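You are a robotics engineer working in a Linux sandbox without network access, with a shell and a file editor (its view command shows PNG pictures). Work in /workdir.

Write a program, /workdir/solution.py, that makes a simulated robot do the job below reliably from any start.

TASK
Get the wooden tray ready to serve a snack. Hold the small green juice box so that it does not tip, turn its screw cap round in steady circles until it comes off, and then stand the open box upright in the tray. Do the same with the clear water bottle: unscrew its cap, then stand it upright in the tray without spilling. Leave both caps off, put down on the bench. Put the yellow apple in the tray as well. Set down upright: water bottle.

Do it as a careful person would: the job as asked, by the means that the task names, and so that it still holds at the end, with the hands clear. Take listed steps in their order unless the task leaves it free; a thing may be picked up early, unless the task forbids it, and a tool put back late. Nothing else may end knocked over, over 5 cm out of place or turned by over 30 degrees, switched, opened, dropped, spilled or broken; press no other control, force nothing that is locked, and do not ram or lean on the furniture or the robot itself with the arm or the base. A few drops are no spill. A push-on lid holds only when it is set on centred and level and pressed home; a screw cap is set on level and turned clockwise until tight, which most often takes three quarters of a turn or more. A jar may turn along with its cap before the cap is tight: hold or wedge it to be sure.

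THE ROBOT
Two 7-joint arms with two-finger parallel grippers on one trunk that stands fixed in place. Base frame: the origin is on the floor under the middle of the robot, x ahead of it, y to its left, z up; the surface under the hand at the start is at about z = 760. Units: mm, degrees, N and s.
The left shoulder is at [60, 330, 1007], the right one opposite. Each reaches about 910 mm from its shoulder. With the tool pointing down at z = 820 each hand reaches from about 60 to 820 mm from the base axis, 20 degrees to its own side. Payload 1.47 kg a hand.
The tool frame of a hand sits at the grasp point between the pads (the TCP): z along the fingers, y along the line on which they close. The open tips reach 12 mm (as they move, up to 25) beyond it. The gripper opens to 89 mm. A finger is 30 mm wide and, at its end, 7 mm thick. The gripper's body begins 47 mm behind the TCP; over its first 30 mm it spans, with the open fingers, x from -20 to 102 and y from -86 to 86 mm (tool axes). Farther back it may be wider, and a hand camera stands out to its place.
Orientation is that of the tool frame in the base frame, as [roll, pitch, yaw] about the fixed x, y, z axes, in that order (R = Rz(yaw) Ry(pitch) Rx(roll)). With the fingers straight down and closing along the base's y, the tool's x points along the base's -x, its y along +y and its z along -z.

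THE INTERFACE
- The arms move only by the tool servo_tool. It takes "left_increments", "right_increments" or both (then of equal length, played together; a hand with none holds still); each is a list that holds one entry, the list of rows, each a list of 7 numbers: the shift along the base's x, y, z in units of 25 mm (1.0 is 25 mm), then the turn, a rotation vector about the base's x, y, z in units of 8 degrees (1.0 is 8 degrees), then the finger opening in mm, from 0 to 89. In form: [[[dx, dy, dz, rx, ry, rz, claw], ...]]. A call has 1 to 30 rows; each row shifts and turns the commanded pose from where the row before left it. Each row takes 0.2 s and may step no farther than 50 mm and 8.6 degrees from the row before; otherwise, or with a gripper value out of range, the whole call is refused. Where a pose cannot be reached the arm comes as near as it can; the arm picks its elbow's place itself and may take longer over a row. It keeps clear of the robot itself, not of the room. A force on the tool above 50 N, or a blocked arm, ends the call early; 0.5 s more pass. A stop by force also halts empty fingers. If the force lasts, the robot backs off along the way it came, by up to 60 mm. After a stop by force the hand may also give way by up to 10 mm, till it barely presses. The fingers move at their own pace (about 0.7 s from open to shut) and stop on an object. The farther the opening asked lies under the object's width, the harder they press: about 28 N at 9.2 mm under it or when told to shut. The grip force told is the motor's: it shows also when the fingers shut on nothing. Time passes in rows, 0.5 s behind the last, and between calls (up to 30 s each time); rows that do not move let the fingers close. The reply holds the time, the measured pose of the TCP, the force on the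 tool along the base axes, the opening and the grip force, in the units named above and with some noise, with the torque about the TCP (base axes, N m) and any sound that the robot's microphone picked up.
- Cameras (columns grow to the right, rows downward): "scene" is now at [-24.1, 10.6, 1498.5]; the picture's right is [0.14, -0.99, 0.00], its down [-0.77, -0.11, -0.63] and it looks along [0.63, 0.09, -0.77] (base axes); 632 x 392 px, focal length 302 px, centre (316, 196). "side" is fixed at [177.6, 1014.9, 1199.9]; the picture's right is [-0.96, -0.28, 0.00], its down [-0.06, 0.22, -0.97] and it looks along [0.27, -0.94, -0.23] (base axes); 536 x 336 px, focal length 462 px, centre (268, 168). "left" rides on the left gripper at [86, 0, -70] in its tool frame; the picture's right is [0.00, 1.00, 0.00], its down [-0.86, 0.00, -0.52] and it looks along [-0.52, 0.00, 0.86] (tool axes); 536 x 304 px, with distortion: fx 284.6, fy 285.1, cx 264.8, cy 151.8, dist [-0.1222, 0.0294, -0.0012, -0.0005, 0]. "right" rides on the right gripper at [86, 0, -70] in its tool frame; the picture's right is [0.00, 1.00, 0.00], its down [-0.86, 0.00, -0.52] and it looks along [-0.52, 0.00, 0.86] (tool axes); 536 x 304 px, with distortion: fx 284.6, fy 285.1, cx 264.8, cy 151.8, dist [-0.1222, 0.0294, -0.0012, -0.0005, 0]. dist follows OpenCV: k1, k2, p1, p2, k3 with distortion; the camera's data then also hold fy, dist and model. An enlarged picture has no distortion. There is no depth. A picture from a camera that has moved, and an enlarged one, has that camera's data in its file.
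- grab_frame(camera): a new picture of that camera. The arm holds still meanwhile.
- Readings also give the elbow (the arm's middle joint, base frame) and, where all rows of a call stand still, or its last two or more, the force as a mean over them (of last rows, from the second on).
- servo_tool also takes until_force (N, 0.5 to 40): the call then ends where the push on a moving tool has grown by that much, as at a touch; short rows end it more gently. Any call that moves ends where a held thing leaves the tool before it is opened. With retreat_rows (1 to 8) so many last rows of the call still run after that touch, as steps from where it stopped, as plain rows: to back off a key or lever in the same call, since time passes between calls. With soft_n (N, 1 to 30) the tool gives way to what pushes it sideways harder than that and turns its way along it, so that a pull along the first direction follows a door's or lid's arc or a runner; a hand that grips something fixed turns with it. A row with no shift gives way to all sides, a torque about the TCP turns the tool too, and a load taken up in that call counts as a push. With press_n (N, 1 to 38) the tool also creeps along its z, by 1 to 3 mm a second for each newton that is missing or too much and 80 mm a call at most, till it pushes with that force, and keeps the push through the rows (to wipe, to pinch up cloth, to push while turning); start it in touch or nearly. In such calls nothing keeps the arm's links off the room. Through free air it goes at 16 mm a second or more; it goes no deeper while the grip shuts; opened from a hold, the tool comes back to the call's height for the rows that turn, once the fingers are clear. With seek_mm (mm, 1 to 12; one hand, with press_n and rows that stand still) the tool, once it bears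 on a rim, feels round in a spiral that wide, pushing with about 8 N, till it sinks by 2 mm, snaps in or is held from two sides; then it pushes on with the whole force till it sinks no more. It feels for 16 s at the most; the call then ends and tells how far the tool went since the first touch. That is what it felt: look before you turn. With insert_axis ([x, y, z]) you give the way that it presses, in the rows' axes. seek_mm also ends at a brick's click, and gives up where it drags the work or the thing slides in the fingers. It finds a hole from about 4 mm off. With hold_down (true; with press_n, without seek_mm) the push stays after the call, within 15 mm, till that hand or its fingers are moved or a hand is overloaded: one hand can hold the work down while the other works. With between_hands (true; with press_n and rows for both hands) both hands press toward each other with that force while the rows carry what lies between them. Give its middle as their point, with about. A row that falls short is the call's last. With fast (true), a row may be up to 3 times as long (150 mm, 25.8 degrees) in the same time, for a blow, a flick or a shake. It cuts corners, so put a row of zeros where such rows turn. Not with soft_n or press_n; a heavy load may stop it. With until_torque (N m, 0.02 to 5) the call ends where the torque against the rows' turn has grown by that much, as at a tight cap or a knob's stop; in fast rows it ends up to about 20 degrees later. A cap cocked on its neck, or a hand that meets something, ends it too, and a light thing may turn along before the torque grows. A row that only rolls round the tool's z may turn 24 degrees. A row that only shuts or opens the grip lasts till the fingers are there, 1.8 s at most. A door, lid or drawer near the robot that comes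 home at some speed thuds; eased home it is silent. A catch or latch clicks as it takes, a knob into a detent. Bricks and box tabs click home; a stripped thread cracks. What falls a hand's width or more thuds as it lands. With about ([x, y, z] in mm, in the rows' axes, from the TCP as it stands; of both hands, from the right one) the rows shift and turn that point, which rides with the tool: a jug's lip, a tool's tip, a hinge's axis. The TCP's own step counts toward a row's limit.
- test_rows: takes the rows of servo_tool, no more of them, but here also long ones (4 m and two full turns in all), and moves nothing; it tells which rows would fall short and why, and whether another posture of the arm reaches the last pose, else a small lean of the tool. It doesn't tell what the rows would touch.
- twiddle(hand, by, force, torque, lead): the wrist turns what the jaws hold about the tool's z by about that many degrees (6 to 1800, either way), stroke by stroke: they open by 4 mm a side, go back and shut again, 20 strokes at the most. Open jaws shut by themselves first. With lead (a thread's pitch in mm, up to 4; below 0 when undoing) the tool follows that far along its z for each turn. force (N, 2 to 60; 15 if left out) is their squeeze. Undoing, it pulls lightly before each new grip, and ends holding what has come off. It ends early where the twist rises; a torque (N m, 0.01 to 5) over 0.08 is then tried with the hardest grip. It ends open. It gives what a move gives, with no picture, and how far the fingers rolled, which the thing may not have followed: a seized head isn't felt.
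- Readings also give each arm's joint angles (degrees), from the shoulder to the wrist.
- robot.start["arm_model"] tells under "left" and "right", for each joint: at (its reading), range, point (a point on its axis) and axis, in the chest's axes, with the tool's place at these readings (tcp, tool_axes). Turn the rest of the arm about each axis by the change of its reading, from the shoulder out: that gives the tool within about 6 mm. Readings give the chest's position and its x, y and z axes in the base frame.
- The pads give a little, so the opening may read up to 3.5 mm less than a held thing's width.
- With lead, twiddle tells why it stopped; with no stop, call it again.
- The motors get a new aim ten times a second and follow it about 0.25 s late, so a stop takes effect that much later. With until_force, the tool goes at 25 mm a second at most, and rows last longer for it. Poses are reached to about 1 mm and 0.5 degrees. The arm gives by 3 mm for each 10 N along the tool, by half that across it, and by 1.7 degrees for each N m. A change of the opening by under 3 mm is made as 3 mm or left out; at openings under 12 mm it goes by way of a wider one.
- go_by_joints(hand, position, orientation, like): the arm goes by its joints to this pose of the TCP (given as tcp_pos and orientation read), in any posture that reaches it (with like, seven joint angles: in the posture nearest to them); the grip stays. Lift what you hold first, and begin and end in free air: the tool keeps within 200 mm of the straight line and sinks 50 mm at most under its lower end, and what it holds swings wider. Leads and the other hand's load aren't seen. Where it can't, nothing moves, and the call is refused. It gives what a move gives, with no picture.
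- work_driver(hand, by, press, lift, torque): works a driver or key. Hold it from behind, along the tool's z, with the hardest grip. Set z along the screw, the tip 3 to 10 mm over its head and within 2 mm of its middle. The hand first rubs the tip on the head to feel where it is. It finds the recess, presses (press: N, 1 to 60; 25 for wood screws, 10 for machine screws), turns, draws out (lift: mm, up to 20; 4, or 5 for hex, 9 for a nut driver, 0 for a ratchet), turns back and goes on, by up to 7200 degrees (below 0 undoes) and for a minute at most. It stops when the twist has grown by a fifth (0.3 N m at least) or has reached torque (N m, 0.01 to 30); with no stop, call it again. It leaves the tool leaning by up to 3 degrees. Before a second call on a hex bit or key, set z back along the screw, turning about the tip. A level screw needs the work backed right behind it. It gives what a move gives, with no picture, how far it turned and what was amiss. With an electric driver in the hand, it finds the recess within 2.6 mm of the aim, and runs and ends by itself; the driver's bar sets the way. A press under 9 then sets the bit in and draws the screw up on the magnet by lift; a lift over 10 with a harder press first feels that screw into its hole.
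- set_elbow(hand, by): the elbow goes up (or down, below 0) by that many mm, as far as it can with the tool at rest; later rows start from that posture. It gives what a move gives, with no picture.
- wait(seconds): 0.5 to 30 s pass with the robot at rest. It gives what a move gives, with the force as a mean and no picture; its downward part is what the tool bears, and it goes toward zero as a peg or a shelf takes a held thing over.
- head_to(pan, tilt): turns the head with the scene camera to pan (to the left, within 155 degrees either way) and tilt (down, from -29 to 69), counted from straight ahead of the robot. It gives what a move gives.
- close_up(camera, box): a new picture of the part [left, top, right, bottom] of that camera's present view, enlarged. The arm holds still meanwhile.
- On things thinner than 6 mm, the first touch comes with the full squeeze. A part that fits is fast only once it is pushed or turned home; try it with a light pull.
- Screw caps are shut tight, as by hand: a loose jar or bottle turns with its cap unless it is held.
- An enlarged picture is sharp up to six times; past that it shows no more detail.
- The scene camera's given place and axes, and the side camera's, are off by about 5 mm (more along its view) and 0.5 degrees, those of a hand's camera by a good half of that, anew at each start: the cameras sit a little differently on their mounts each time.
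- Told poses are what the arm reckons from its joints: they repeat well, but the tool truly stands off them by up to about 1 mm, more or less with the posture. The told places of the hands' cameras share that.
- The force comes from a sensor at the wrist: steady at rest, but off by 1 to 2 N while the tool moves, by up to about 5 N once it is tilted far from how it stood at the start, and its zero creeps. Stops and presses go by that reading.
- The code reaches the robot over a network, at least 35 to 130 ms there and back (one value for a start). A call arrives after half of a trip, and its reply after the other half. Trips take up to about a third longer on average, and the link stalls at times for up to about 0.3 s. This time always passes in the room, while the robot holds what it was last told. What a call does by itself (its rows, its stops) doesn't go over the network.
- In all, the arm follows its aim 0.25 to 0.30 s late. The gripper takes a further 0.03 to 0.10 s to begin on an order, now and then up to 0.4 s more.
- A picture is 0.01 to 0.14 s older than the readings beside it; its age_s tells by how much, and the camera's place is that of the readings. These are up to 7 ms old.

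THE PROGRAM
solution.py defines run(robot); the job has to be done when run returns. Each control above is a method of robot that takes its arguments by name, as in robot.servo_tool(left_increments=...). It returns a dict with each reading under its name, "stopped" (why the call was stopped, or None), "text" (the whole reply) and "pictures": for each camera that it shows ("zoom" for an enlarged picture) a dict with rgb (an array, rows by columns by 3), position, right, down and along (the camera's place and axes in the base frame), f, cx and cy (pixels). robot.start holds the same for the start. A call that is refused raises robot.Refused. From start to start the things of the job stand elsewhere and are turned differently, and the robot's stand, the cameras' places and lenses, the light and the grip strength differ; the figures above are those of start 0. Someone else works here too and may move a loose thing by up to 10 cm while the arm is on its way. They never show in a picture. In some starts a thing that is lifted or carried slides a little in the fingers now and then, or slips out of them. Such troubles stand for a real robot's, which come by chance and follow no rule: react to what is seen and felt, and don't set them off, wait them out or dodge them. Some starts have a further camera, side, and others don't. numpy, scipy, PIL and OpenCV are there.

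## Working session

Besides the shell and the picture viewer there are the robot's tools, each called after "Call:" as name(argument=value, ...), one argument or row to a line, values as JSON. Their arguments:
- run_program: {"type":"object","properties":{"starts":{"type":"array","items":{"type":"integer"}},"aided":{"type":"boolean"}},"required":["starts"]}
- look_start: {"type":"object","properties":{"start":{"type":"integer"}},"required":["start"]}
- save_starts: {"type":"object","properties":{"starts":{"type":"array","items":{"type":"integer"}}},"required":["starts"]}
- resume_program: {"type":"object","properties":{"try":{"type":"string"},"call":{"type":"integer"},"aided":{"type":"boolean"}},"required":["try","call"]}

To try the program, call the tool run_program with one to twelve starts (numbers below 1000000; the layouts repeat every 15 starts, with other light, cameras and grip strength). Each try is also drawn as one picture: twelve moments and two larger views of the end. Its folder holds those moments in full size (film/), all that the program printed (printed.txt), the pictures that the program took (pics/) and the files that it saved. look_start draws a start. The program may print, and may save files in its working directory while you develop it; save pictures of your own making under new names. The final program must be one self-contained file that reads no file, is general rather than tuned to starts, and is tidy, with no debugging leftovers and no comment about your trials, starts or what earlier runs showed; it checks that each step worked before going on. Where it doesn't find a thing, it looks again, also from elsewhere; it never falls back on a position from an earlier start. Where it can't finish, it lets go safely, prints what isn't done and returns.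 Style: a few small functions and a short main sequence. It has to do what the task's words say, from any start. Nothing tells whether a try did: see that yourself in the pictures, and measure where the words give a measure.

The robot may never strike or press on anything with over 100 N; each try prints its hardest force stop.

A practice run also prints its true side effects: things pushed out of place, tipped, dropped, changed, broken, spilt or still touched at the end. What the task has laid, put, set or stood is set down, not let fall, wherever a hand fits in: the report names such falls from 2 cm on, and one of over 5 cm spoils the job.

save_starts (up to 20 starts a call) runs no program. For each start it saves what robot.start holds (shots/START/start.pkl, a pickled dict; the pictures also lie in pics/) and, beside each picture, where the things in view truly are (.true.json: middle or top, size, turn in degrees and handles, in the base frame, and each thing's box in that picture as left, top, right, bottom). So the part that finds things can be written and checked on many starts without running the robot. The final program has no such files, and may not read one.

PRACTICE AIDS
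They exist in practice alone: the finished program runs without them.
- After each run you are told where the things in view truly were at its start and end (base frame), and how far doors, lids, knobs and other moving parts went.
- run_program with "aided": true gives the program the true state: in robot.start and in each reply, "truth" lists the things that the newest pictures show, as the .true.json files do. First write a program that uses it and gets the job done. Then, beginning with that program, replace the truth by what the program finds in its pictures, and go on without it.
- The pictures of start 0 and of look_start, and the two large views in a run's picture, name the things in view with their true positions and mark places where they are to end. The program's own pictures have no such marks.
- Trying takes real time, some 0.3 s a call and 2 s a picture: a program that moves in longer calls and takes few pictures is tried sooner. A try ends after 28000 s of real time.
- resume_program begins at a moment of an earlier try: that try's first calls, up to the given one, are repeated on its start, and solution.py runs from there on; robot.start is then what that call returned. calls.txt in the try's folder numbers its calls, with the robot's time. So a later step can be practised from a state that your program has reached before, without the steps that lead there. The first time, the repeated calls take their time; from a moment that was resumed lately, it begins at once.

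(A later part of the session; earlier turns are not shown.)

View /workdir/view/slips015.png

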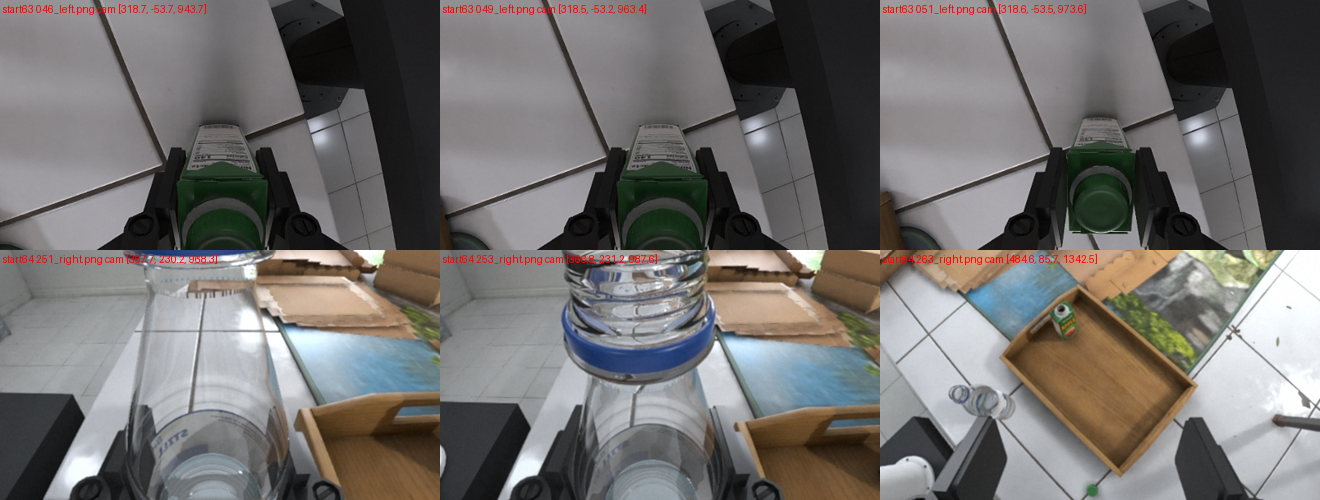

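Call:
run_program(
  starts=[68,69,70,71,72,73,74],
)

```text
start 68: the program ran to its end; ended at 754 s after 333 calls; force stops 0; side effects: none; picture: runs/016_start68/film.png
truly, at the start (base frame, mm): juice box middle [480.0, -209.0, 819.0], turned 90.0 degrees; tray top [855.0, -9.0, 772.0], turned 69.0 degrees; water bottle middle [419.0, 342.0, 866.0], turned -103.0 degrees; apple middle [362.0, -123.0, 793.0], turned -167.0 degrees; lid middle [419.0, 342.0, 970.0], turned -103.0 degrees; lid middle [480.0, -209.0, 876.0], turned 90.0 degrees
truly, at the end (base frame, mm): juice box middle [831.0, 143.0, 831.0], turned 131.0 degrees; tray top [855.0, -9.0, 772.0], turned 69.0 degrees; water bottle middle [899.0, -89.0, 878.0], turned -162.0 degrees; apple middle [839.0, -24.0, 805.0], turned -91.0 degrees
truly, parts that move: scalloped lunch box front wall turns from 0 (shut) to 90 (open) degrees: 89.3 at the start, 89.3 to 89.3 on the way, 89.3 at the end; scalloped lunch box left front flap turns from 0 (shut) to 90 (open) degrees: 89.7 at the start, 89.7 to 89.7 on the way, 89.7 at the end; scalloped lunch box right front flap turns from 0 (shut) to 90 (open) degrees: 89.7 at the start, 89.7 to 89.7 on the way, 89.7 at the end; scalloped lunch box left wall turns from 0 (shut) to 90 (open) degrees: 89.3 at the start, 89.3 to 89.3 on the way, 89.3 at the end; scalloped lunch box right wall turns from 0 (shut) to 90 (open) degrees: 89.3 at the start, 89.3 to 89.3 on the way, 89.3 at the end; scalloped lunch box right back flap turns from 0 (shut) to 90 (open) degrees: 89.7 at the start, 89.7 to 89.7 on the way, 89.7 at the end; scalloped lunch box left back flap turns from 0 (shut) to 90 (open) degrees: 89.7 at the start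, 89.7 to 89.7 on the way, 89.7 at the end; scalloped lunch box back wall turns from 0 (shut) to 90 (open) degrees: 89.3 at the start, 89.3 to 89.3 on the way, 89.3 at the end

start 69: the program ran to its end; ended at 799 s after 342 calls; force stops 0; side effects: none; picture: runs/016_start69/film.png
truly, at the start (base frame, mm): juice box middle [302.0, -17.0, 819.0], turned 138.0 degrees; tray top [818.0, 49.0, 772.0], turned 115.0 degrees; water bottle middle [420.0, 304.0, 866.0], turned 149.0 degrees; apple middle [359.0, -195.0, 793.0], turned -167.0 degrees; lid middle [420.0, 304.0, 970.0], turned 149.0 degrees; lid middle [302.0, -17.0, 876.0], turned 138.0 degrees
truly, at the end (base frame, mm): juice box middle [820.0, -49.0, 831.0], turned -15.0 degrees; tray top [818.0, 49.0, 772.0], turned 115.0 degrees; water bottle middle [825.0, 205.0, 878.0], turned 109.0 degrees; apple middle [757.0, 87.0, 805.0], turned -108.0 degrees
truly, parts that move: fourth folded box blank left back flap turns from 0 (shut) to 90 (open) degrees: 0.5 at the start, 0.5 to 0.5 on the way, 0.5 at the end; first folded box blank right back flap turns from 0 (shut) to 90 (open) degrees: 0 at the start, 0 to 0 on the way, 0 at the end; sixth folded box blank right skirt turns from 0 (shut) to 90 (open) degrees: 0.2 at the start, 0.2 to 0.2 on the way, 0.2 at the end; seventh folded box blank right skirt turns from 0 (shut) to 90 (open) degrees: 0 at the start, 0 to 0 on the way, 0 at the end; first folded box blank right skirt turns from 0 (shut) to 90 (open) degrees: 0 at the start, 0 to 0 on the way, 0 at the end; sixth folded box blank right wall turns from 0 (shut) to 90 (open) degrees: -0.4 at the start, -0.4 to -0.4 on the way, -0.4 at the end; fourth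 folded box blank back wall turns from 0 (shut) to 90 (open) degrees: 0.2 at the start, 0.2 to 0.2 on the way, 0.2 at the end; seventh folded box blank right wall turns from 0 (shut) to 90 (open) degrees: -0 at the start, -0 to -0 on the way, -0 at the end

start 70: the program ran to its end; ended at 724 s after 308 calls; force stops 0; side effects: none; picture: runs/016_start70/film.png
truly, at the start (base frame, mm): juice box middle [378.0, -42.0, 819.0], turned -18.0 degrees; tray top [779.0, 118.0, 772.0], turned -52.0 degrees; water bottle middle [477.0, 97.0, 866.0], turned 2.0 degrees; apple middle [450.0, -316.0, 793.0], turned 86.0 degrees; lid middle [477.0, 97.0, 970.0], turned 2.0 degrees; lid middle [378.0, -42.0, 876.0], turned -18.0 degrees
truly, at the end (base frame, mm): juice box middle [870.0, 61.0, 831.0], turned 62.0 degrees; tray top [779.0, 118.0, 772.0], turned -53.0 degrees; water bottle middle [764.0, 269.0, 878.0], turned 1.0 degrees; apple middle [716.0, 139.0, 805.0], turned 145.0 degrees
truly, parts that move: scalloped lunch box front wall turns from 0 (shut) to 90 (open) degrees: 89.3 at the start, 89.3 to 89.3 on the way, 89.3 at the end; scalloped lunch box right front flap turns from 0 (shut) to 90 (open) degrees: 89.7 at the start, 89.7 to 89.7 on the way, 89.7 at the end; scalloped lunch box right wall turns from 0 (shut) to 90 (open) degrees: 89.3 at the start, 89.3 to 89.3 on the way, 89.3 at the end; scalloped lunch box left front flap turns from 0 (shut) to 90 (open) degrees: 89.7 at the start, 89.7 to 89.7 on the way, 89.7 at the end; scalloped lunch box left wall turns from 0 (shut) to 90 (open) degrees: 89.3 at the start, 89.3 to 89.3 on the way, 89.3 at the end; scalloped lunch box back wall turns from 0 (shut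) to 90 (open) degrees: 89.3 at the start, 89.3 to 89.3 on the way, 89.3 at the end; scalloped lunch box left back flap turns from 0 (shut) to 90 (open) degrees: 89.7 at the start, 89.7 to 89.7 on the way, 89.7 at the end; box blank right back flap turns from 0 (shut) to 90 (open) degrees: 0 at the start, 0 to 0 on the way, 0 at the end

start 71: the program ran to its end; ended at 645 s after 290 calls; force stops 0; side effects: none; picture: runs/016_start71/film.png
truly, at the start (base frame, mm): juice box middle [440.0, -86.0, 819.0], turned -25.0 degrees; tray top [671.0, 153.0, 772.0], turned 0.0 degrees; water bottle middle [369.0, 111.0, 866.0], turned -3.0 degrees; apple middle [394.0, -178.0, 793.0], turned -126.0 degrees; lid middle [369.0, 111.0, 970.0], turned -3.0 degrees; lid middle [440.0, -86.0, 876.0], turned -25.0 degrees
truly, at the end (base frame, mm): juice box middle [803.0, 229.0, 832.0], turned -44.0 degrees; tray top [671.0, 153.0, 772.0], turned 0.0 degrees; water bottle middle [538.0, 79.0, 878.0], turned -4.0 degrees; apple middle [578.0, 226.0, 805.0], turned -125.0 degrees
truly, parts that move: scalloped lunch box front wall turns from 0 (shut) to 90 (open) degrees: 89.3 at the start, 89.3 to 89.3 on the way, 89.3 at the end; scalloped lunch box left front flap turns from 0 (shut) to 90 (open) degrees: 89.7 at the start, 89.7 to 89.7 on the way, 89.7 at the end; scalloped lunch box left wall turns from 0 (shut) to 90 (open) degrees: 89.3 at the start, 89.3 to 89.3 on the way, 89.3 at the end; scalloped lunch box right back flap turns from 0 (shut) to 90 (open) degrees: 89.7 at the start, 89.7 to 89.7 on the way, 89.7 at the end; scalloped lunch box left back flap turns from 0 (shut) to 90 (open) degrees: 89.7 at the start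, 89.7 to 89.7 on the way, 89.7 at the end; scalloped lunch box back wall turns from 0 (shut) to 90 (open) degrees: 89.3 at the start, 89.3 to 89.3 on the way, 89.3 at the end; scalloped lunch box right front flap turns from 0 (shut) to 90 (open) degrees: 89.7 at the start, 89.7 to 89.7 on the way, 89.7 at the end; sixth folded box blank right back flap turns from 0 (shut) to 90 (open) degrees: -0.3 at the start, -0.3 to -0.3 on the way, -0.3 at the end

start 72: the program ran to its end; ended at 591 s after 253 calls; force stops 0; side effects: none; picture: runs/016_start72/film.png
truly, at the start (base frame, mm): juice box middle [307.0, 88.0, 819.0], turned 91.0 degrees; tray top [807.0, 160.0, 772.0], turned -94.0 degrees; water bottle middle [446.0, 218.0, 866.0], turned 177.0 degrees; apple middle [438.0, -241.0, 793.0], turned -169.0 degrees; lid middle [446.0, 218.0, 970.0], turned 177.0 degrees; lid middle [307.0, 88.0, 876.0], turned 91.0 degrees
truly, at the end (base frame, mm): juice box middle [834.0, 26.0, 831.0], turned 11.0 degrees; tray top [807.0, 160.0, 772.0], turned -94.0 degrees; water bottle middle [728.0, 36.0, 879.0], turned 96.0 degrees; apple middle [837.0, 181.0, 806.0], turned -129.0 degrees
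truly, parts that move: box blank right back flap turns from 0 (shut) to 90 (open) degrees: 0 at the start, 0 to 0 on the way, 0 at the end; box blank right wall turns from 0 (shut) to 90 (open) degrees: 0.1 at the start, 0 to 0.1 on the way, 0.1 at the end; box blank right skirt turns from 0 (shut) to 90 (open) degrees: 148.5 at the start, 148.4 to 148.5 on the way, 148.4 at the end; box blank right lid flap turns from 0 (shut) to 90 (open) degrees: 160.2 at the start, 160.2 to 160.2 on the way, 160.2 at the end; box blank right front flap turns from 0 (shut) to 90 (open) degrees: -0.2 at the start, -0.3 to -0.2 on the way, -0.3 at the end; box blank lid turns from -179 (shut) to 0 (open) degrees: -179.1 at the start, -179.1 to -179.1 on the way, -179.1 at the end; sixth folded box blank right back flap turns from 0 (shut) to 90 (open) degrees: -0.3 at the start, -0.3 to -0.3 on the way, -0.3 at the end; fourth folded box blank left back flap turns from 0 (shut) to 90 (open) degrees: 0.5 at the start, 0.5 to 0.5 on the way, 0.5 at the end

start 73: the program ran to its end; ended at 711 s after 318 calls; force stops 0; side effects: none; picture: runs/016_start73/film.png
truly, at the start (base frame, mm): juice box middle [396.0, -150.0, 819.0], turned 18.0 degrees; tray top [807.0, 141.0, 772.0], turned 11.0 degrees; water bottle middle [405.0, 425.0, 866.0], turned 14.0 degrees; apple middle [451.0, -306.0, 793.0], turned -93.0 degrees; lid middle [405.0, 425.0, 970.0], turned 14.0 degrees; lid middle [396.0, -150.0, 876.0], turned 18.0 degrees
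truly, at the end (base frame, mm): juice box middle [898.0, 196.0, 832.0], turned 64.0 degrees; tray top [807.0, 141.0, 772.0], turned 11.0 degrees; water bottle middle [882.0, 87.0, 879.0], turned -86.0 degrees; apple middle [757.0, 101.0, 805.0], turned -93.0 degrees
truly, parts that move: scalloped lunch box front wall turns from 0 (shut) to 90 (open) degrees: 89.3 at the start, 89.3 to 89.3 on the way, 89.3 at the end; scalloped lunch box left front flap turns from 0 (shut) to 90 (open) degrees: 89.7 at the start, 89.7 to 89.7 on the way, 89.7 at the end; scalloped lunch box right front flap turns from 0 (shut) to 90 (open) degrees: 89.7 at the start, 89.7 to 89.7 on the way, 89.7 at the end; scalloped lunch box right wall turns from 0 (shut) to 90 (open) degrees: 89.3 at the start, 89.3 to 89.3 on the way, 89.3 at the end; scalloped lunch box left wall turns from 0 (shut) to 90 (open) degrees: 89.3 at the start, 89.3 to 89.3 on the way, 89.3 at the end; scalloped lunch box right back flap turns from 0 (shut) to 90 (open) degrees: 89.7 at the start, 89.7 to 89.7 on the way, 89.7 at the end; scalloped lunch box left back flap turns from 0 (shut) to 90 (open) degrees: 89.7 at the start, 89.7 to 89.7 on the way, 89.7 at the end; scalloped lunch box right skirt turns from 0 (shut) to 90 (open) degrees: 89.3 at the start, 89.3 to 89.3 on the way, 89.3 at the end

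start 74: the program ran to its end; ended at 662 s after 289 calls; force stops 0; side effects: none; picture: runs/016_start74/film.png
truly, at the start (base frame, mm): juice box middle [306.0, -203.0, 819.0], turned -29.0 degrees; tray top [811.0, 49.0, 772.0], turned 35.0 degrees; water bottle middle [428.0, 234.0, 866.0], turned 122.0 degrees; apple middle [338.0, -365.0, 793.0], turned 42.0 degrees; lid middle [428.0, 234.0, 970.0], turned 122.0 degrees; lid middle [306.0, -203.0, 876.0], turned -29.0 degrees
truly, at the end (base frame, mm): juice box middle [866.0, 134.0, 832.0], turned 50.0 degrees; tray top [811.0, 49.0, 772.0], turned 35.0 degrees; water bottle middle [866.0, -1.0, 879.0], turned 100.0 degrees; apple middle [719.0, 27.0, 805.0], turned 42.0 degrees
truly, parts that move: scalloped lunch box front wall turns from 0 (shut) to 90 (open) degrees: 89.3 at the start, 89.3 to 89.3 on the way, 89.3 at the end; scalloped lunch box left front flap turns from 0 (shut) to 90 (open) degrees: 89.7 at the start, 89.7 to 89.7 on the way, 89.7 at the end; scalloped lunch box right front flap turns from 0 (shut) to 90 (open) degrees: 89.7 at the start, 89.7 to 89.7 on the way, 89.7 at the end; box blank right back flap turns from 0 (shut) to 90 (open) degrees: 0 at the start, 0 to 0 on the way, 0 at the end; box blank right wall turns from 0 (shut) to 90 (open) degrees: 0 at the start, 0 to 0.1 on the way, 0.1 at the end; box blank right skirt turns from 0 (shut) to 90 (open) degrees: 148.2 at the start, 148.2 to 148.2 on the way, 148.2 at the end; box blank right lid flap turns from 0 (shut) to 90 (open) degrees: 160.2 at the start, 160.2 to 160.2 on the way, 160.2 at the end; box blank right front flap turns from 0 (shut) to 90 (open) degrees: -0.1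 at the start, -0.2 to -0.1 on the way, -0.2 at the end
```

```bash
cd /workdir; cmp solution.py runs/016_start74/solution.py && echo same; cat runs/016_*/printed.txt | wc -c; for s in 68 69 70 71 72 73 74; do echo -n "$s "; awk '{c=$4; printf "%s", (c=="go_by_joints"?"j":c=="servo_tool"?"s":c=="grab_frame"?"P":c=="wait"?"W":c=="twiddle"?"T":"?")}' runs/016_start$s/calls.txt | sed -E 's/j+/j/g' | grep -oE "W[^W]*" | cut -c1-15 | tr '\n' ' '; echo; done
python - <<'EOF'
import glob
from PIL import Image, ImageDraw
sheet=Image.new('RGB',(6*255,4*145))
for k,s in enumerate(range(68,75)):
    fs=sorted(glob.glob(f'/workdir/runs/016_start{s}/pics/*.png'))[-10:]
    for c,i in enumerate((1,5,8)):
        im=Image.open(fs[i]).convert('RGB').resize((255,145),Image.LANCZOS); ImageDraw.Draw(im).text((3,3),str(s),fill=(255,0,0)); sheet.paste(im,((k%2*3+c)*255,k//2*145))
sheet.save('/workdir/view/caps016.png')
EOF
```

```text
same
0
68 WPsPsPsPsPssssP WPjsssPssPss WTsssTssPsPsPsP WPsPsPsPsPPssss WPjsssPssPss WTsssTssPsPsPsP WPsPsPsPsPPssss WPsPsPsPsPPssss 
69 WPsssjPjssPsPsP WPsPsPsPsPssssP WPjsssPssPss WTsssTssPsPsPsP WPsPsPsPsPPssss WPjsssPssPss WTsssTssssjsPsP WPsPsPsPsPPssss WPsPsPsPsPPssss 
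70 WPsPsPsPsPssssP WPjsssPssPss WTsssTssPsPsPsP WPsPsPsPsPPssss WPjsssPssPss WTsssTssPsPsPsP WPsPsPsPsPPssss WPsPsPsPsPPssss 
71 WPsPsPsPsPssssP WPjsssPssPss WTsssTssPsPsPsP WPsPsPsPsPPssss WPjsssPssPss WTsssTssPsPsPsP WPsPsPsPsPPssss 
72 WPjsssPssPss WTsssTssPsPsPsP WPsPsPsPsPPssss WPjsssPssPss WTsssTssPsPsPsP WPsPsPsPsPPssss 
73 WPsPsPsPsPssssP WPjsssPssPss WTsssTssPsPsPsP WPsPsPsPsPPssss WPjsssPssPss WTsssTssssjsPsP WPsPsPsPsPPssss WPsPsPsPsPPssss 
74 WPjsssPssPss WTsssTssPsPsPsP WPsPsPsPsPPssss WPjsssPssPss WTsssTssPsPsPsP WPsPsPsPsPPssss WPsPsPsPsPPssss 
```

View /workdir/view/caps016.png

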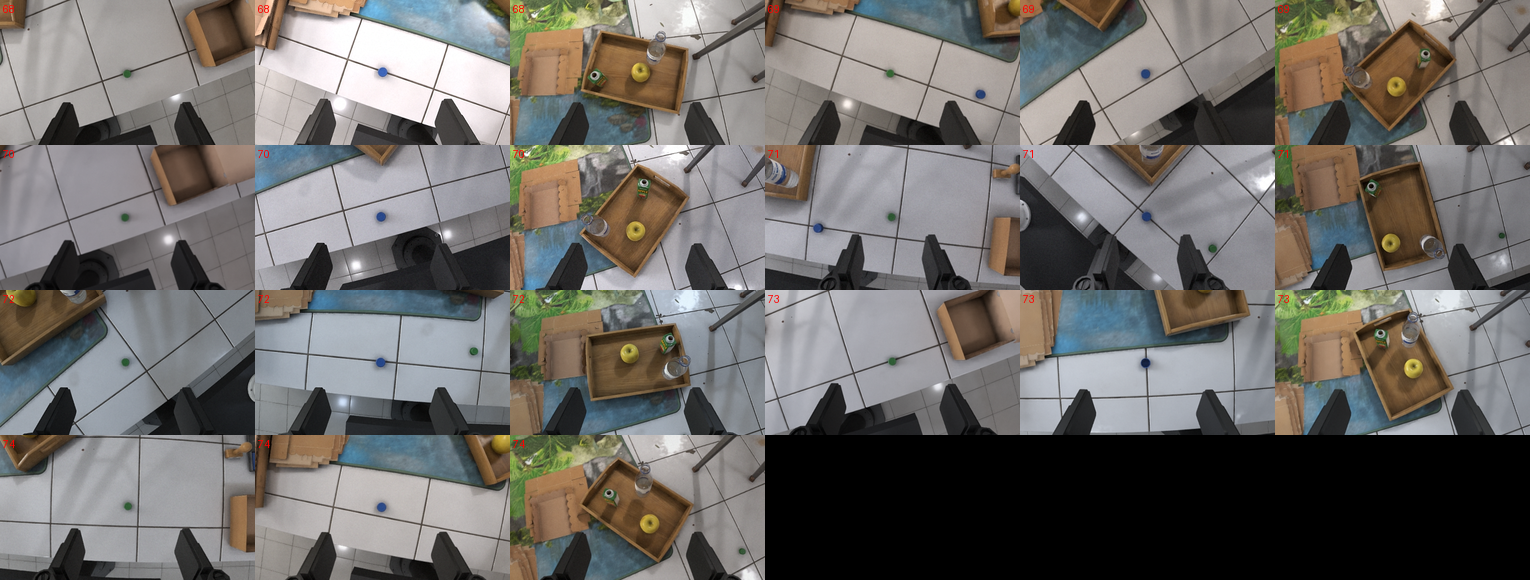

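```bash
cd /workdir && cmp solution.py final.py && echo same && wc -l solution.py && python -m py_compile solution.py && echo compiles; grep -nE "open\(|pickle|truth|imwrite|np\.load|np\.save" solution.py; ls runs | tail -20; d=$(ls -d runs/*start69 | tail -1); echo $d; ls $d; cut -c1-200 $d/calls.txt | head -70
```

```text
same
1025 solution.py
compiles
014_start54
014_start55
014_start56
014_start57
014_start58
015_start60
015_start61
015_start62
015_start63
015_start64
015_start65
015_start66
015_start67
016_start68
016_start69
016_start70
016_start71
016_start72
016_start73
016_start74
runs/016_start69
calls.txt
film
film.png
pics
printed.txt
solution.py
1 2.5 s go_by_joints
2 4.5 s go_by_joints
3 6.2 s go_by_joints
4 8.0 s go_by_joints
5 8.0 s grab_frame
6 15.5 s go_by_joints
7 15.5 s grab_frame
8 22.5 s go_by_joints
9 22.5 s grab_frame
10 25.6 s go_by_joints
11 25.7 s grab_frame
12 28.6 s go_by_joints
13 31.1 s go_by_joints
14 31.1 s grab_frame
15 32.9 s go_by_joints
16 32.9 s grab_frame
17 36.6 s go_by_joints
18 39.1 s go_by_joints
19 39.2 s grab_frame
20 42.5 s go_by_joints
21 44.7 s go_by_joints
22 76.4 s go_by_joints
23 78.1 s go_by_joints
24 79.5 s servo_tool
25 80.3 s servo_tool
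26 80.4 s grab_frame
27 83.2 s servo_tool
28 83.3 s grab_frame
29 86.2 s servo_tool
30 86.2 s grab_frame
31 91.3 s servo_tool
32 92.7 s servo_tool
33 93.8 s wait
34 93.8 s grab_frame
35 95.4 s servo_tool
36 97.8 s servo_tool
37 99.5 s servo_tool
38 102.2 s go_by_joints
39 104.6 s go_by_joints
40 106.6 s go_by_joints
41 108.3 s go_by_joints
42 108.3 s grab_frame
43 112.5 s go_by_joints
44 145.1 s go_by_joints
45 147.3 s servo_tool
46 148.2 s servo_tool
47 148.2 s grab_frame
48 151.3 s servo_tool
49 151.3 s grab_frame
50 154.4 s servo_tool
51 154.4 s grab_frame
52 159.3 s servo_tool
53 160.9 s servo_tool
54 161.9 s wait
55 162.0 s grab_frame
56 164.8 s servo_tool
57 164.8 s grab_frame
58 165.9 s servo_tool
59 166.0 s grab_frame
60 167.7 s servo_tool
61 167.7 s grab_frame
62 169.5 s servo_tool
63 169.5 s grab_frame
64 171.2 s servo_tool
65 173.9 s servo_tool
66 175.4 s servo_tool
67 177.8 s servo_tool
68 177.8 s grab_frame
69 179.5 s servo_tool
70 182.9 s go_by_joints
```

```bash
cd /workdir && grep -nE "^def |^class |^    def " solution.py; sed -n '/^def run/,$p' solution.py
```

```text
22:class Failed(Exception):
31:class Look(NamedTuple):
40:class Thing:
57:    def look(self):
62:    def oblong(self):
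66:    def opening(self):
70:def rings(*profile):
74:def slab(x, y, *heights):
78:def make_cap(name, colour, radius, height):
83:def make_box():
91:def make_bottle():
98:def make_apple():
103:def make_tray():
110:def direction(heading):
114:def bearing(vector):
118:def wrapped(angle, period=360):
122:def tool_pose(point, heading, pitch):
131:def heading_of(pose):
135:def moved(pose, back=0.0, up=0.0, by=0.0):
141:def raised(pose, height):
145:def way_out(grip):
151:def spin(turn):
156:def carried(pose, foot, new_foot, turn):
163:def difference(start, end):
169:def along_routes(routes):
182:def placed(poses, points):
189:def gripper_balls(opening):
200:class Arm:
203:    def __init__(self, start, name):
222:    def read(self, reply):
229:    def holds(self, thing):
232:    def links(self, joints):
243:    def forward(self, joints):
246:    def balls(self, joints, opening):
253:    def reaches(self, poses):
256:    def solve(self, joints, goals, rounds):
275:def post_gap(points, foot, radius, height):
282:def tray_depth(points, tray):
287:def room_gap(points, things):
303:class Plan:
312:class Planner:
315:    def __init__(self, arm, things, other_balls, opening, load=None):
318:    def room(self, joints):
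334:    def passable(self, routes):
343:    def play(self, routes, index, first, costs, slack=0.0):
359:    def from_posture(self, joints, routes, costs):
364:    def from_any_posture(self, routes, costs, tries=6000):
377:    def detour(self, goal):
390:def distances(these, those):
404:class Match(NamedTuple):
411:def best(matches):
415:class View:
418:    def __init__(self, picture):
432:    def pixels(self, points):
436:    def shows(self, thing, foot, margin=15):
440:    def likeness(self, colour, scale):
453:    def stencils(self, look, foot, yaw, halo):
464:    def match(self, thing, foot, yaw, reach):
480:    def refine(self, thing, foot, yaw, reach):
488:    def scan(self, thing):
500:    def confirm(self, thing):
507:    def sag(self, thing):
516:class Robot:
519:    def __init__(self, controls, tray, snack):
526:    def things(self):
529:    def other(self, arm):
532:    def call(self, control, **arguments):
541:    def view(self, arm):
544:    def planner(self, arm, opening, ignore=None, load=None, other_joints=None):
549:    def swing(self, plans):
562:    def bend(self, arm, posture):
572:    def steer(self, arm, poses, speed=120, **options):
585:    def move(self, arm, poses, speed=120, **options):
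592:    def fingers(self, arm, opening):
596:    def grip(self, arm, thing):
604:    def lower(self, arm, pose):
609:    def release(self, arm):
614:    def hover(self, arm, poses, costs):
618:    def withdraw(self, arm):
631:    def clear_hands(self):
642:def look_down(robot, point, distance):
656:def stand(robot, view, thing, match):
664:def keep_track(robot, view, target):
678:def locate(robot, thing):
699:def survey(robot, *things):
705:def check_tray(robot, arm):
719:def headings_for(thing):
723:def approach_route(foot, height, heading, pitch):
728:def bench_spots(robot, thing, room):
736:def tray_spots(tray, thing):
742:def landings(robot, thing):
753:def tray_places(robot, thing, later):
763:def cap_places(robot, cap):
768:def carry_routes(pose, thing, places):
784:def plan_carry(robot, arm, joints, pose, thing, places):
800:def plan_grips(robot, thing, routes, costs, sequel):
813:def plan_pick(robot, thing, places):
821:def plan_turn(robot, holder, joints, thing):
832:def plan_hold(robot, thing, stands):
841:def take(robot, thing, plans):
864:def in_hand(thing, grip, pose):
870:def carry(robot, thing, plans):
894:def transport(robot, thing, plans, places):
899:def rearrange(robot, thing, places):
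907:def hold(robot, thing):
909:    def plan_here():
922:def grip_cap(robot, holder, thing):
937:def unscrew(robot, arm, cap):
955:def uncap(robot, thing):
976:def serve(robot, thing, *later):
995:def persist(robot, step, things):
1009:def run(controls):
def run(controls):
    box, bottle, apple, tray = make_box(), make_bottle(), make_apple(), make_tray()
    robot = Robot(controls, tray, [box, bottle, apple])
    job = [("uncap the juice box", uncap, [box]),
           ("stand the juice box in the tray", serve, [box, bottle, apple]),
           ("uncap the water bottle", uncap, [bottle]),
           ("stand the water bottle in the tray", serve, [bottle, apple]),
           ("put the apple in the tray", serve, [apple])]
    checks = [(f"check the step '{task}'", step, things[:1]) for task, step, things in job]
    steps = [("find the things", survey, [tray, bottle, apple, box]), *job, *checks]
    for done, (_, step, things) in enumerate(steps):
        try:
            persist(robot, step, things)
        except Failed as problem:
            left = steps[done:max(done, len(job)) + 1]
            print(f"Not done: {'; '.join(task for task, _, _ in left)}. The reason: {problem}.")
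            return
```

```bash
cd /workdir && sed -n '485,640p;838,862p' solution.py; ls runs/016_start69/pics | head -60; cmp runs/016_start69/solution.py solution.py && echo tested-build
```

```text
            foot, yaw = match.foot, match.yaw
        return match

    def scan(self, thing):
        """The best match for a thing, in any of its looks, on the part of the bench that is in view."""
        step, yaws = max(80, int(0.65 * thing.radius)), range(0, 180 if thing.oblong else 1, 30)
        guesses = np.array(list(product(range(260, 1000, step), range(-480, 500, step), [BENCH])))
        states, fine = [replace(thing, is_open=is_open) for is_open in (False, True)[:len(thing.looks)]], []
        for state, foot in product(states, guesses):
            if self.shows(thing, foot, -30):
                rough = best(self.match(state, foot, yaw, 0.7 * step) for yaw in yaws)
                if rough.score > 0.2:
                    fine.append(self.refine(state, rough.foot, rough.yaw, step / 3))
        return best(match for match in fine if self.shows(thing, match.foot) and abs(match.foot[1]) < 560)

    def confirm(self, thing):
        """The match for a thing that should be in this view, if it stands where it is thought to."""
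        match = self.refine(thing, thing.foot, thing.yaw, 25)
        if match.score > FAIR_MATCH and np.linalg.norm(match.foot - thing.foot) < 16:
            return match
        raise Failed(f"the {thing.name} is not where it should be")

    def sag(self, thing):
        """How far a held thing is seen to have slid down in the fingers."""
        drops = np.arange(0, 0.5 * thing.height, 3)
        scores = [self.match(thing, thing.foot - drop * UP, thing.yaw, 2).score for drop in drops]
        return drops[np.argmax(scores)] if max(scores) > FAIR_MATCH else 0.0


# ---------------------------------------------------------------- moving

class Robot:
    """The robot's controls, its two arms, and what it knows of the things."""

    def __init__(self, controls, tray, snack):
        self.controls, self.tray, self.snack = controls, tray, snack
        self.arms = [Arm(controls.start, name) for name in ("left", "right")]
        self.lookouts = cycle(LOOKOUTS)
        self.setbacks = 0

    @property
    def things(self):
        return [self.tray, *self.snack, *(thing.cap for thing in self.snack if thing.is_open)]

    def other(self, arm):
        return self.arms[arm is self.arms[0]]

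    def call(self, control, **arguments):
        try:
            reply = getattr(self.controls, control)(**arguments)
        except self.controls.Refused as refusal:
            raise Failed(f"{control} was refused: {refusal}")
        for arm in self.arms:
            arm.read(reply)
        return reply["stopped"]

    def view(self, arm):
        return View(self.controls.grab_frame(camera=arm.name)["pictures"][arm.name])

    def planner(self, arm, opening, ignore=None, load=None, other_joints=None):
        other = self.other(arm)
        other_balls = other.balls(other.joints if other_joints is None else other_joints, other.opening)
        return Planner(arm, [thing for thing in self.things if thing is not ignore], other_balls, opening, load)

    def swing(self, plans):
        """Take an empty hand to the start of the best plan that it can get to, and give that plan."""
        skip = max(self.setbacks - 1, 0) % max(len(plans), 1)
        for plan in (plans[skip:] + plans[:skip])[:8]:
            arm = plan.arm
            via = self.planner(arm, arm.opening).detour(plan.first)
            if via is not None:
                if not np.allclose(via, (arm.joints + plan.first) / 2):
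                    self.bend(arm, via)
                self.bend(arm, plan.first)
                return plan
        raise Failed("no arm finds a free way")

    def bend(self, arm, posture):
        count = int(np.degrees(np.abs(posture - arm.joints).max()) / 70) + 1
        for joints in np.linspace(arm.joints, posture, count + 1)[1:]:
            pose = arm.forward(joints)
            angles = Rotation.from_matrix(pose[:3, :3]).as_euler("xyz", degrees=True)
            stopped = self.call("go_by_joints", hand=arm.name, position=pose[:3, 3].tolist(),
                                orientation=angles.tolist(), like=np.degrees(joints).tolist())
            if stopped:
                raise Failed(f"the {arm.name} arm was {stopped}")

    def steer(self, arm, poses, speed=120, **options):
        """Go straight from pose to pose at this speed in mm/s; gives the reason if it was stopped."""
        rows = []
        for start, end in zip([arm.pose, *poses], poses):
            shift, turn = difference(start, end)
            count = int(max(np.linalg.norm(shift) / (0.2 * speed), np.linalg.norm(turn) / 5)) + 1
            rows += [np.r_[shift / 25 / count, turn / 8 / count, arm.asked].tolist()] * count
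        for first in range(0, len(rows), 30):
            stopped = self.call("servo_tool", **{arm.name + "_increments": [rows[first:first + 30]]}, **options)
            if stopped:
                return stopped
        return None

    def move(self, arm, poses, speed=120, **options):
        """Steer through poses, and make sure that the hand has got to the last."""
        stopped = self.steer(arm, poses, speed, **options)
        shift, turn = difference(arm.pose, poses[-1])
        if stopped or np.linalg.norm(shift) > 7 or np.linalg.norm(turn) > 4:
            raise Failed(f"the {arm.name} arm was {stopped or 'short of its aim'}")

    def fingers(self, arm, opening):
        arm.asked = float(opening)
        self.call("servo_tool", **{arm.name + "_increments": [[[0, 0, 0, 0, 0, 0, arm.asked]] * 3]})

    def grip(self, arm, thing):
        arm.load = thing
        width = thing.widths[int(thing.oblong and abs(wrapped(heading_of(arm.pose) - thing.yaw, 180)) > 45)]
        self.fingers(arm, width - thing.squeeze)
        self.call("wait", seconds=0.5)
        if not arm.holds(thing):
            raise Failed(f"the fingers have not got the {thing.name}")

    def lower(self, arm, pose):
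        """Lower a held thing till it touches, which is expected at this pose."""
        self.steer(arm, [moved(pose, up=12)], 25, until_force=6)
        self.steer(arm, [moved(pose, up=-20)], 8, until_force=4)

    def release(self, arm):
        self.fingers(arm, arm.load.opening)
        arm.load, arm.way_back = None, []
        self.steer(arm, way_out(arm.pose)[:1], 60)

    def hover(self, arm, poses, costs):
        """Put an empty hand into one of these poses in free air."""
        self.swing(self.planner(arm, 89).from_any_posture([[pose] for pose in poses], costs, 600))

    def withdraw(self, arm):
        """Put back whatever a hand is carrying, let go, and park it high at its own side, facing the bench."""
        if arm.way_back and arm.holds(arm.load):
            self.steer(arm, arm.way_back[:-1], 60)
            self.lower(arm, arm.way_back[-1])
        if arm.load:
            self.release(arm)
        if arm.pose[2, 3] < FREE_AIR - 5:
            self.steer(arm, [raised(arm.pose, FREE_AIR)])
        parked = tool_pose([340, 460 * arm.side, BENCH + 470], -50 * arm.side, 30)
        if np.abs(arm.pose - parked).max() > 10:
            self.hover(arm, [parked], [0])

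    def clear_hands(self):
        for arm in sorted(self.arms, key=lambda arm: -arm.pose[2, 3]):
            self.withdraw(arm)


# ---------------------------------------------------------------- finding things

LOOKOUTS = np.array([[x, y, BENCH] for x, y in
                     ((700, 100), (380, 220), (380, -200), (480, 20), (480, 400), (480, -380), (800, 200))])


# ---------------------------------------------------------------- handling things

def take(robot, thing, plans):
    """Close a hand on a thing, watching on the way that it still stands there; gives that arm."""
    plan = robot.swing(plans)
    arm, (entry, near, grip) = plan.arm, plan.route
    robot.fingers(arm, thing.opening)
    for pose in (entry, (entry + near) / 2):
        robot.move(arm, [pose], 25, until_force=8)
        view = robot.view(arm)
        if keep_track(robot, view, thing):
            raise Failed(f"something near the {thing.name} has been moved")
        if view.shows(thing, thing.foot, 40):
            view.confirm(thing)
    robot.move(arm, [near], 25, until_force=8)
    shift = (robot.view(arm).confirm(thing).foot - thing.foot) / 2
    robot.move(arm, [moved(near, by=shift), moved(grip, by=shift)], 25, until_force=8)
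    robot.grip(arm, thing)
    thing.foot, view = np.array([*arm.pose[:2, 3], thing.foot[2]]), robot.view(arm)
    thing.yaw += wrapped(heading_of(arm.pose) - thing.yaw, 90)
    if view.shows(thing, thing.foot):
        thing.foot = view.confirm(thing).foot
    return arm

000_left.json
000_left.png
000_right.json
000_right.png
000_scene.json
000_scene.png
000_side.json
000_side.png
006_left.json
006_left.png
009_left.json
009_left.png
012_left.json
012_left.png
014_left.json
014_left.png
018_right.json
018_right.png
020_right.json
020_right.png
024_right.json
024_right.png
033_left.json
033_left.png
036_left.json
036_left.png
038_left.json
038_left.png
043_left.json
043_left.png
053_left.json
053_left.png
060_right.json
060_right.png
062_right.json
062_right.png
065_right.json
065_right.png
069_right.json
069_right.png
072_right.json
072_right.png
074_right.json
074_right.png
076_right.json
076_right.png
078_right.json
078_right.png
084_right.json
084_right.png
090_right.json
090_right.png
097_right.json
097_right.png
099_right.json
099_right.png
102_right.json
102_right.png
106_right.json
106_right.png
tested-build
```

```bash
cd /workdir && python - <<'E'
from PIL import Image, ImageDraw
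n=['033_left','036_left','038_left','043_left','053_left','060_right','062_right','065_right','069_right']
W,H=536,304
im=Image.new('RGB',(3*W,3*H))
for i,k in enumerate(n):
    p=Image.open(f'runs/016_start69/pics/{k}.png').convert('RGB'); ImageDraw.Draw(p).text((5,5),k,fill=(255,0,0))
    im.paste(p,((i%3)*W,(i//3)*H))
im.save('view/regrip69.png')
E
```

```text
(no output)
```

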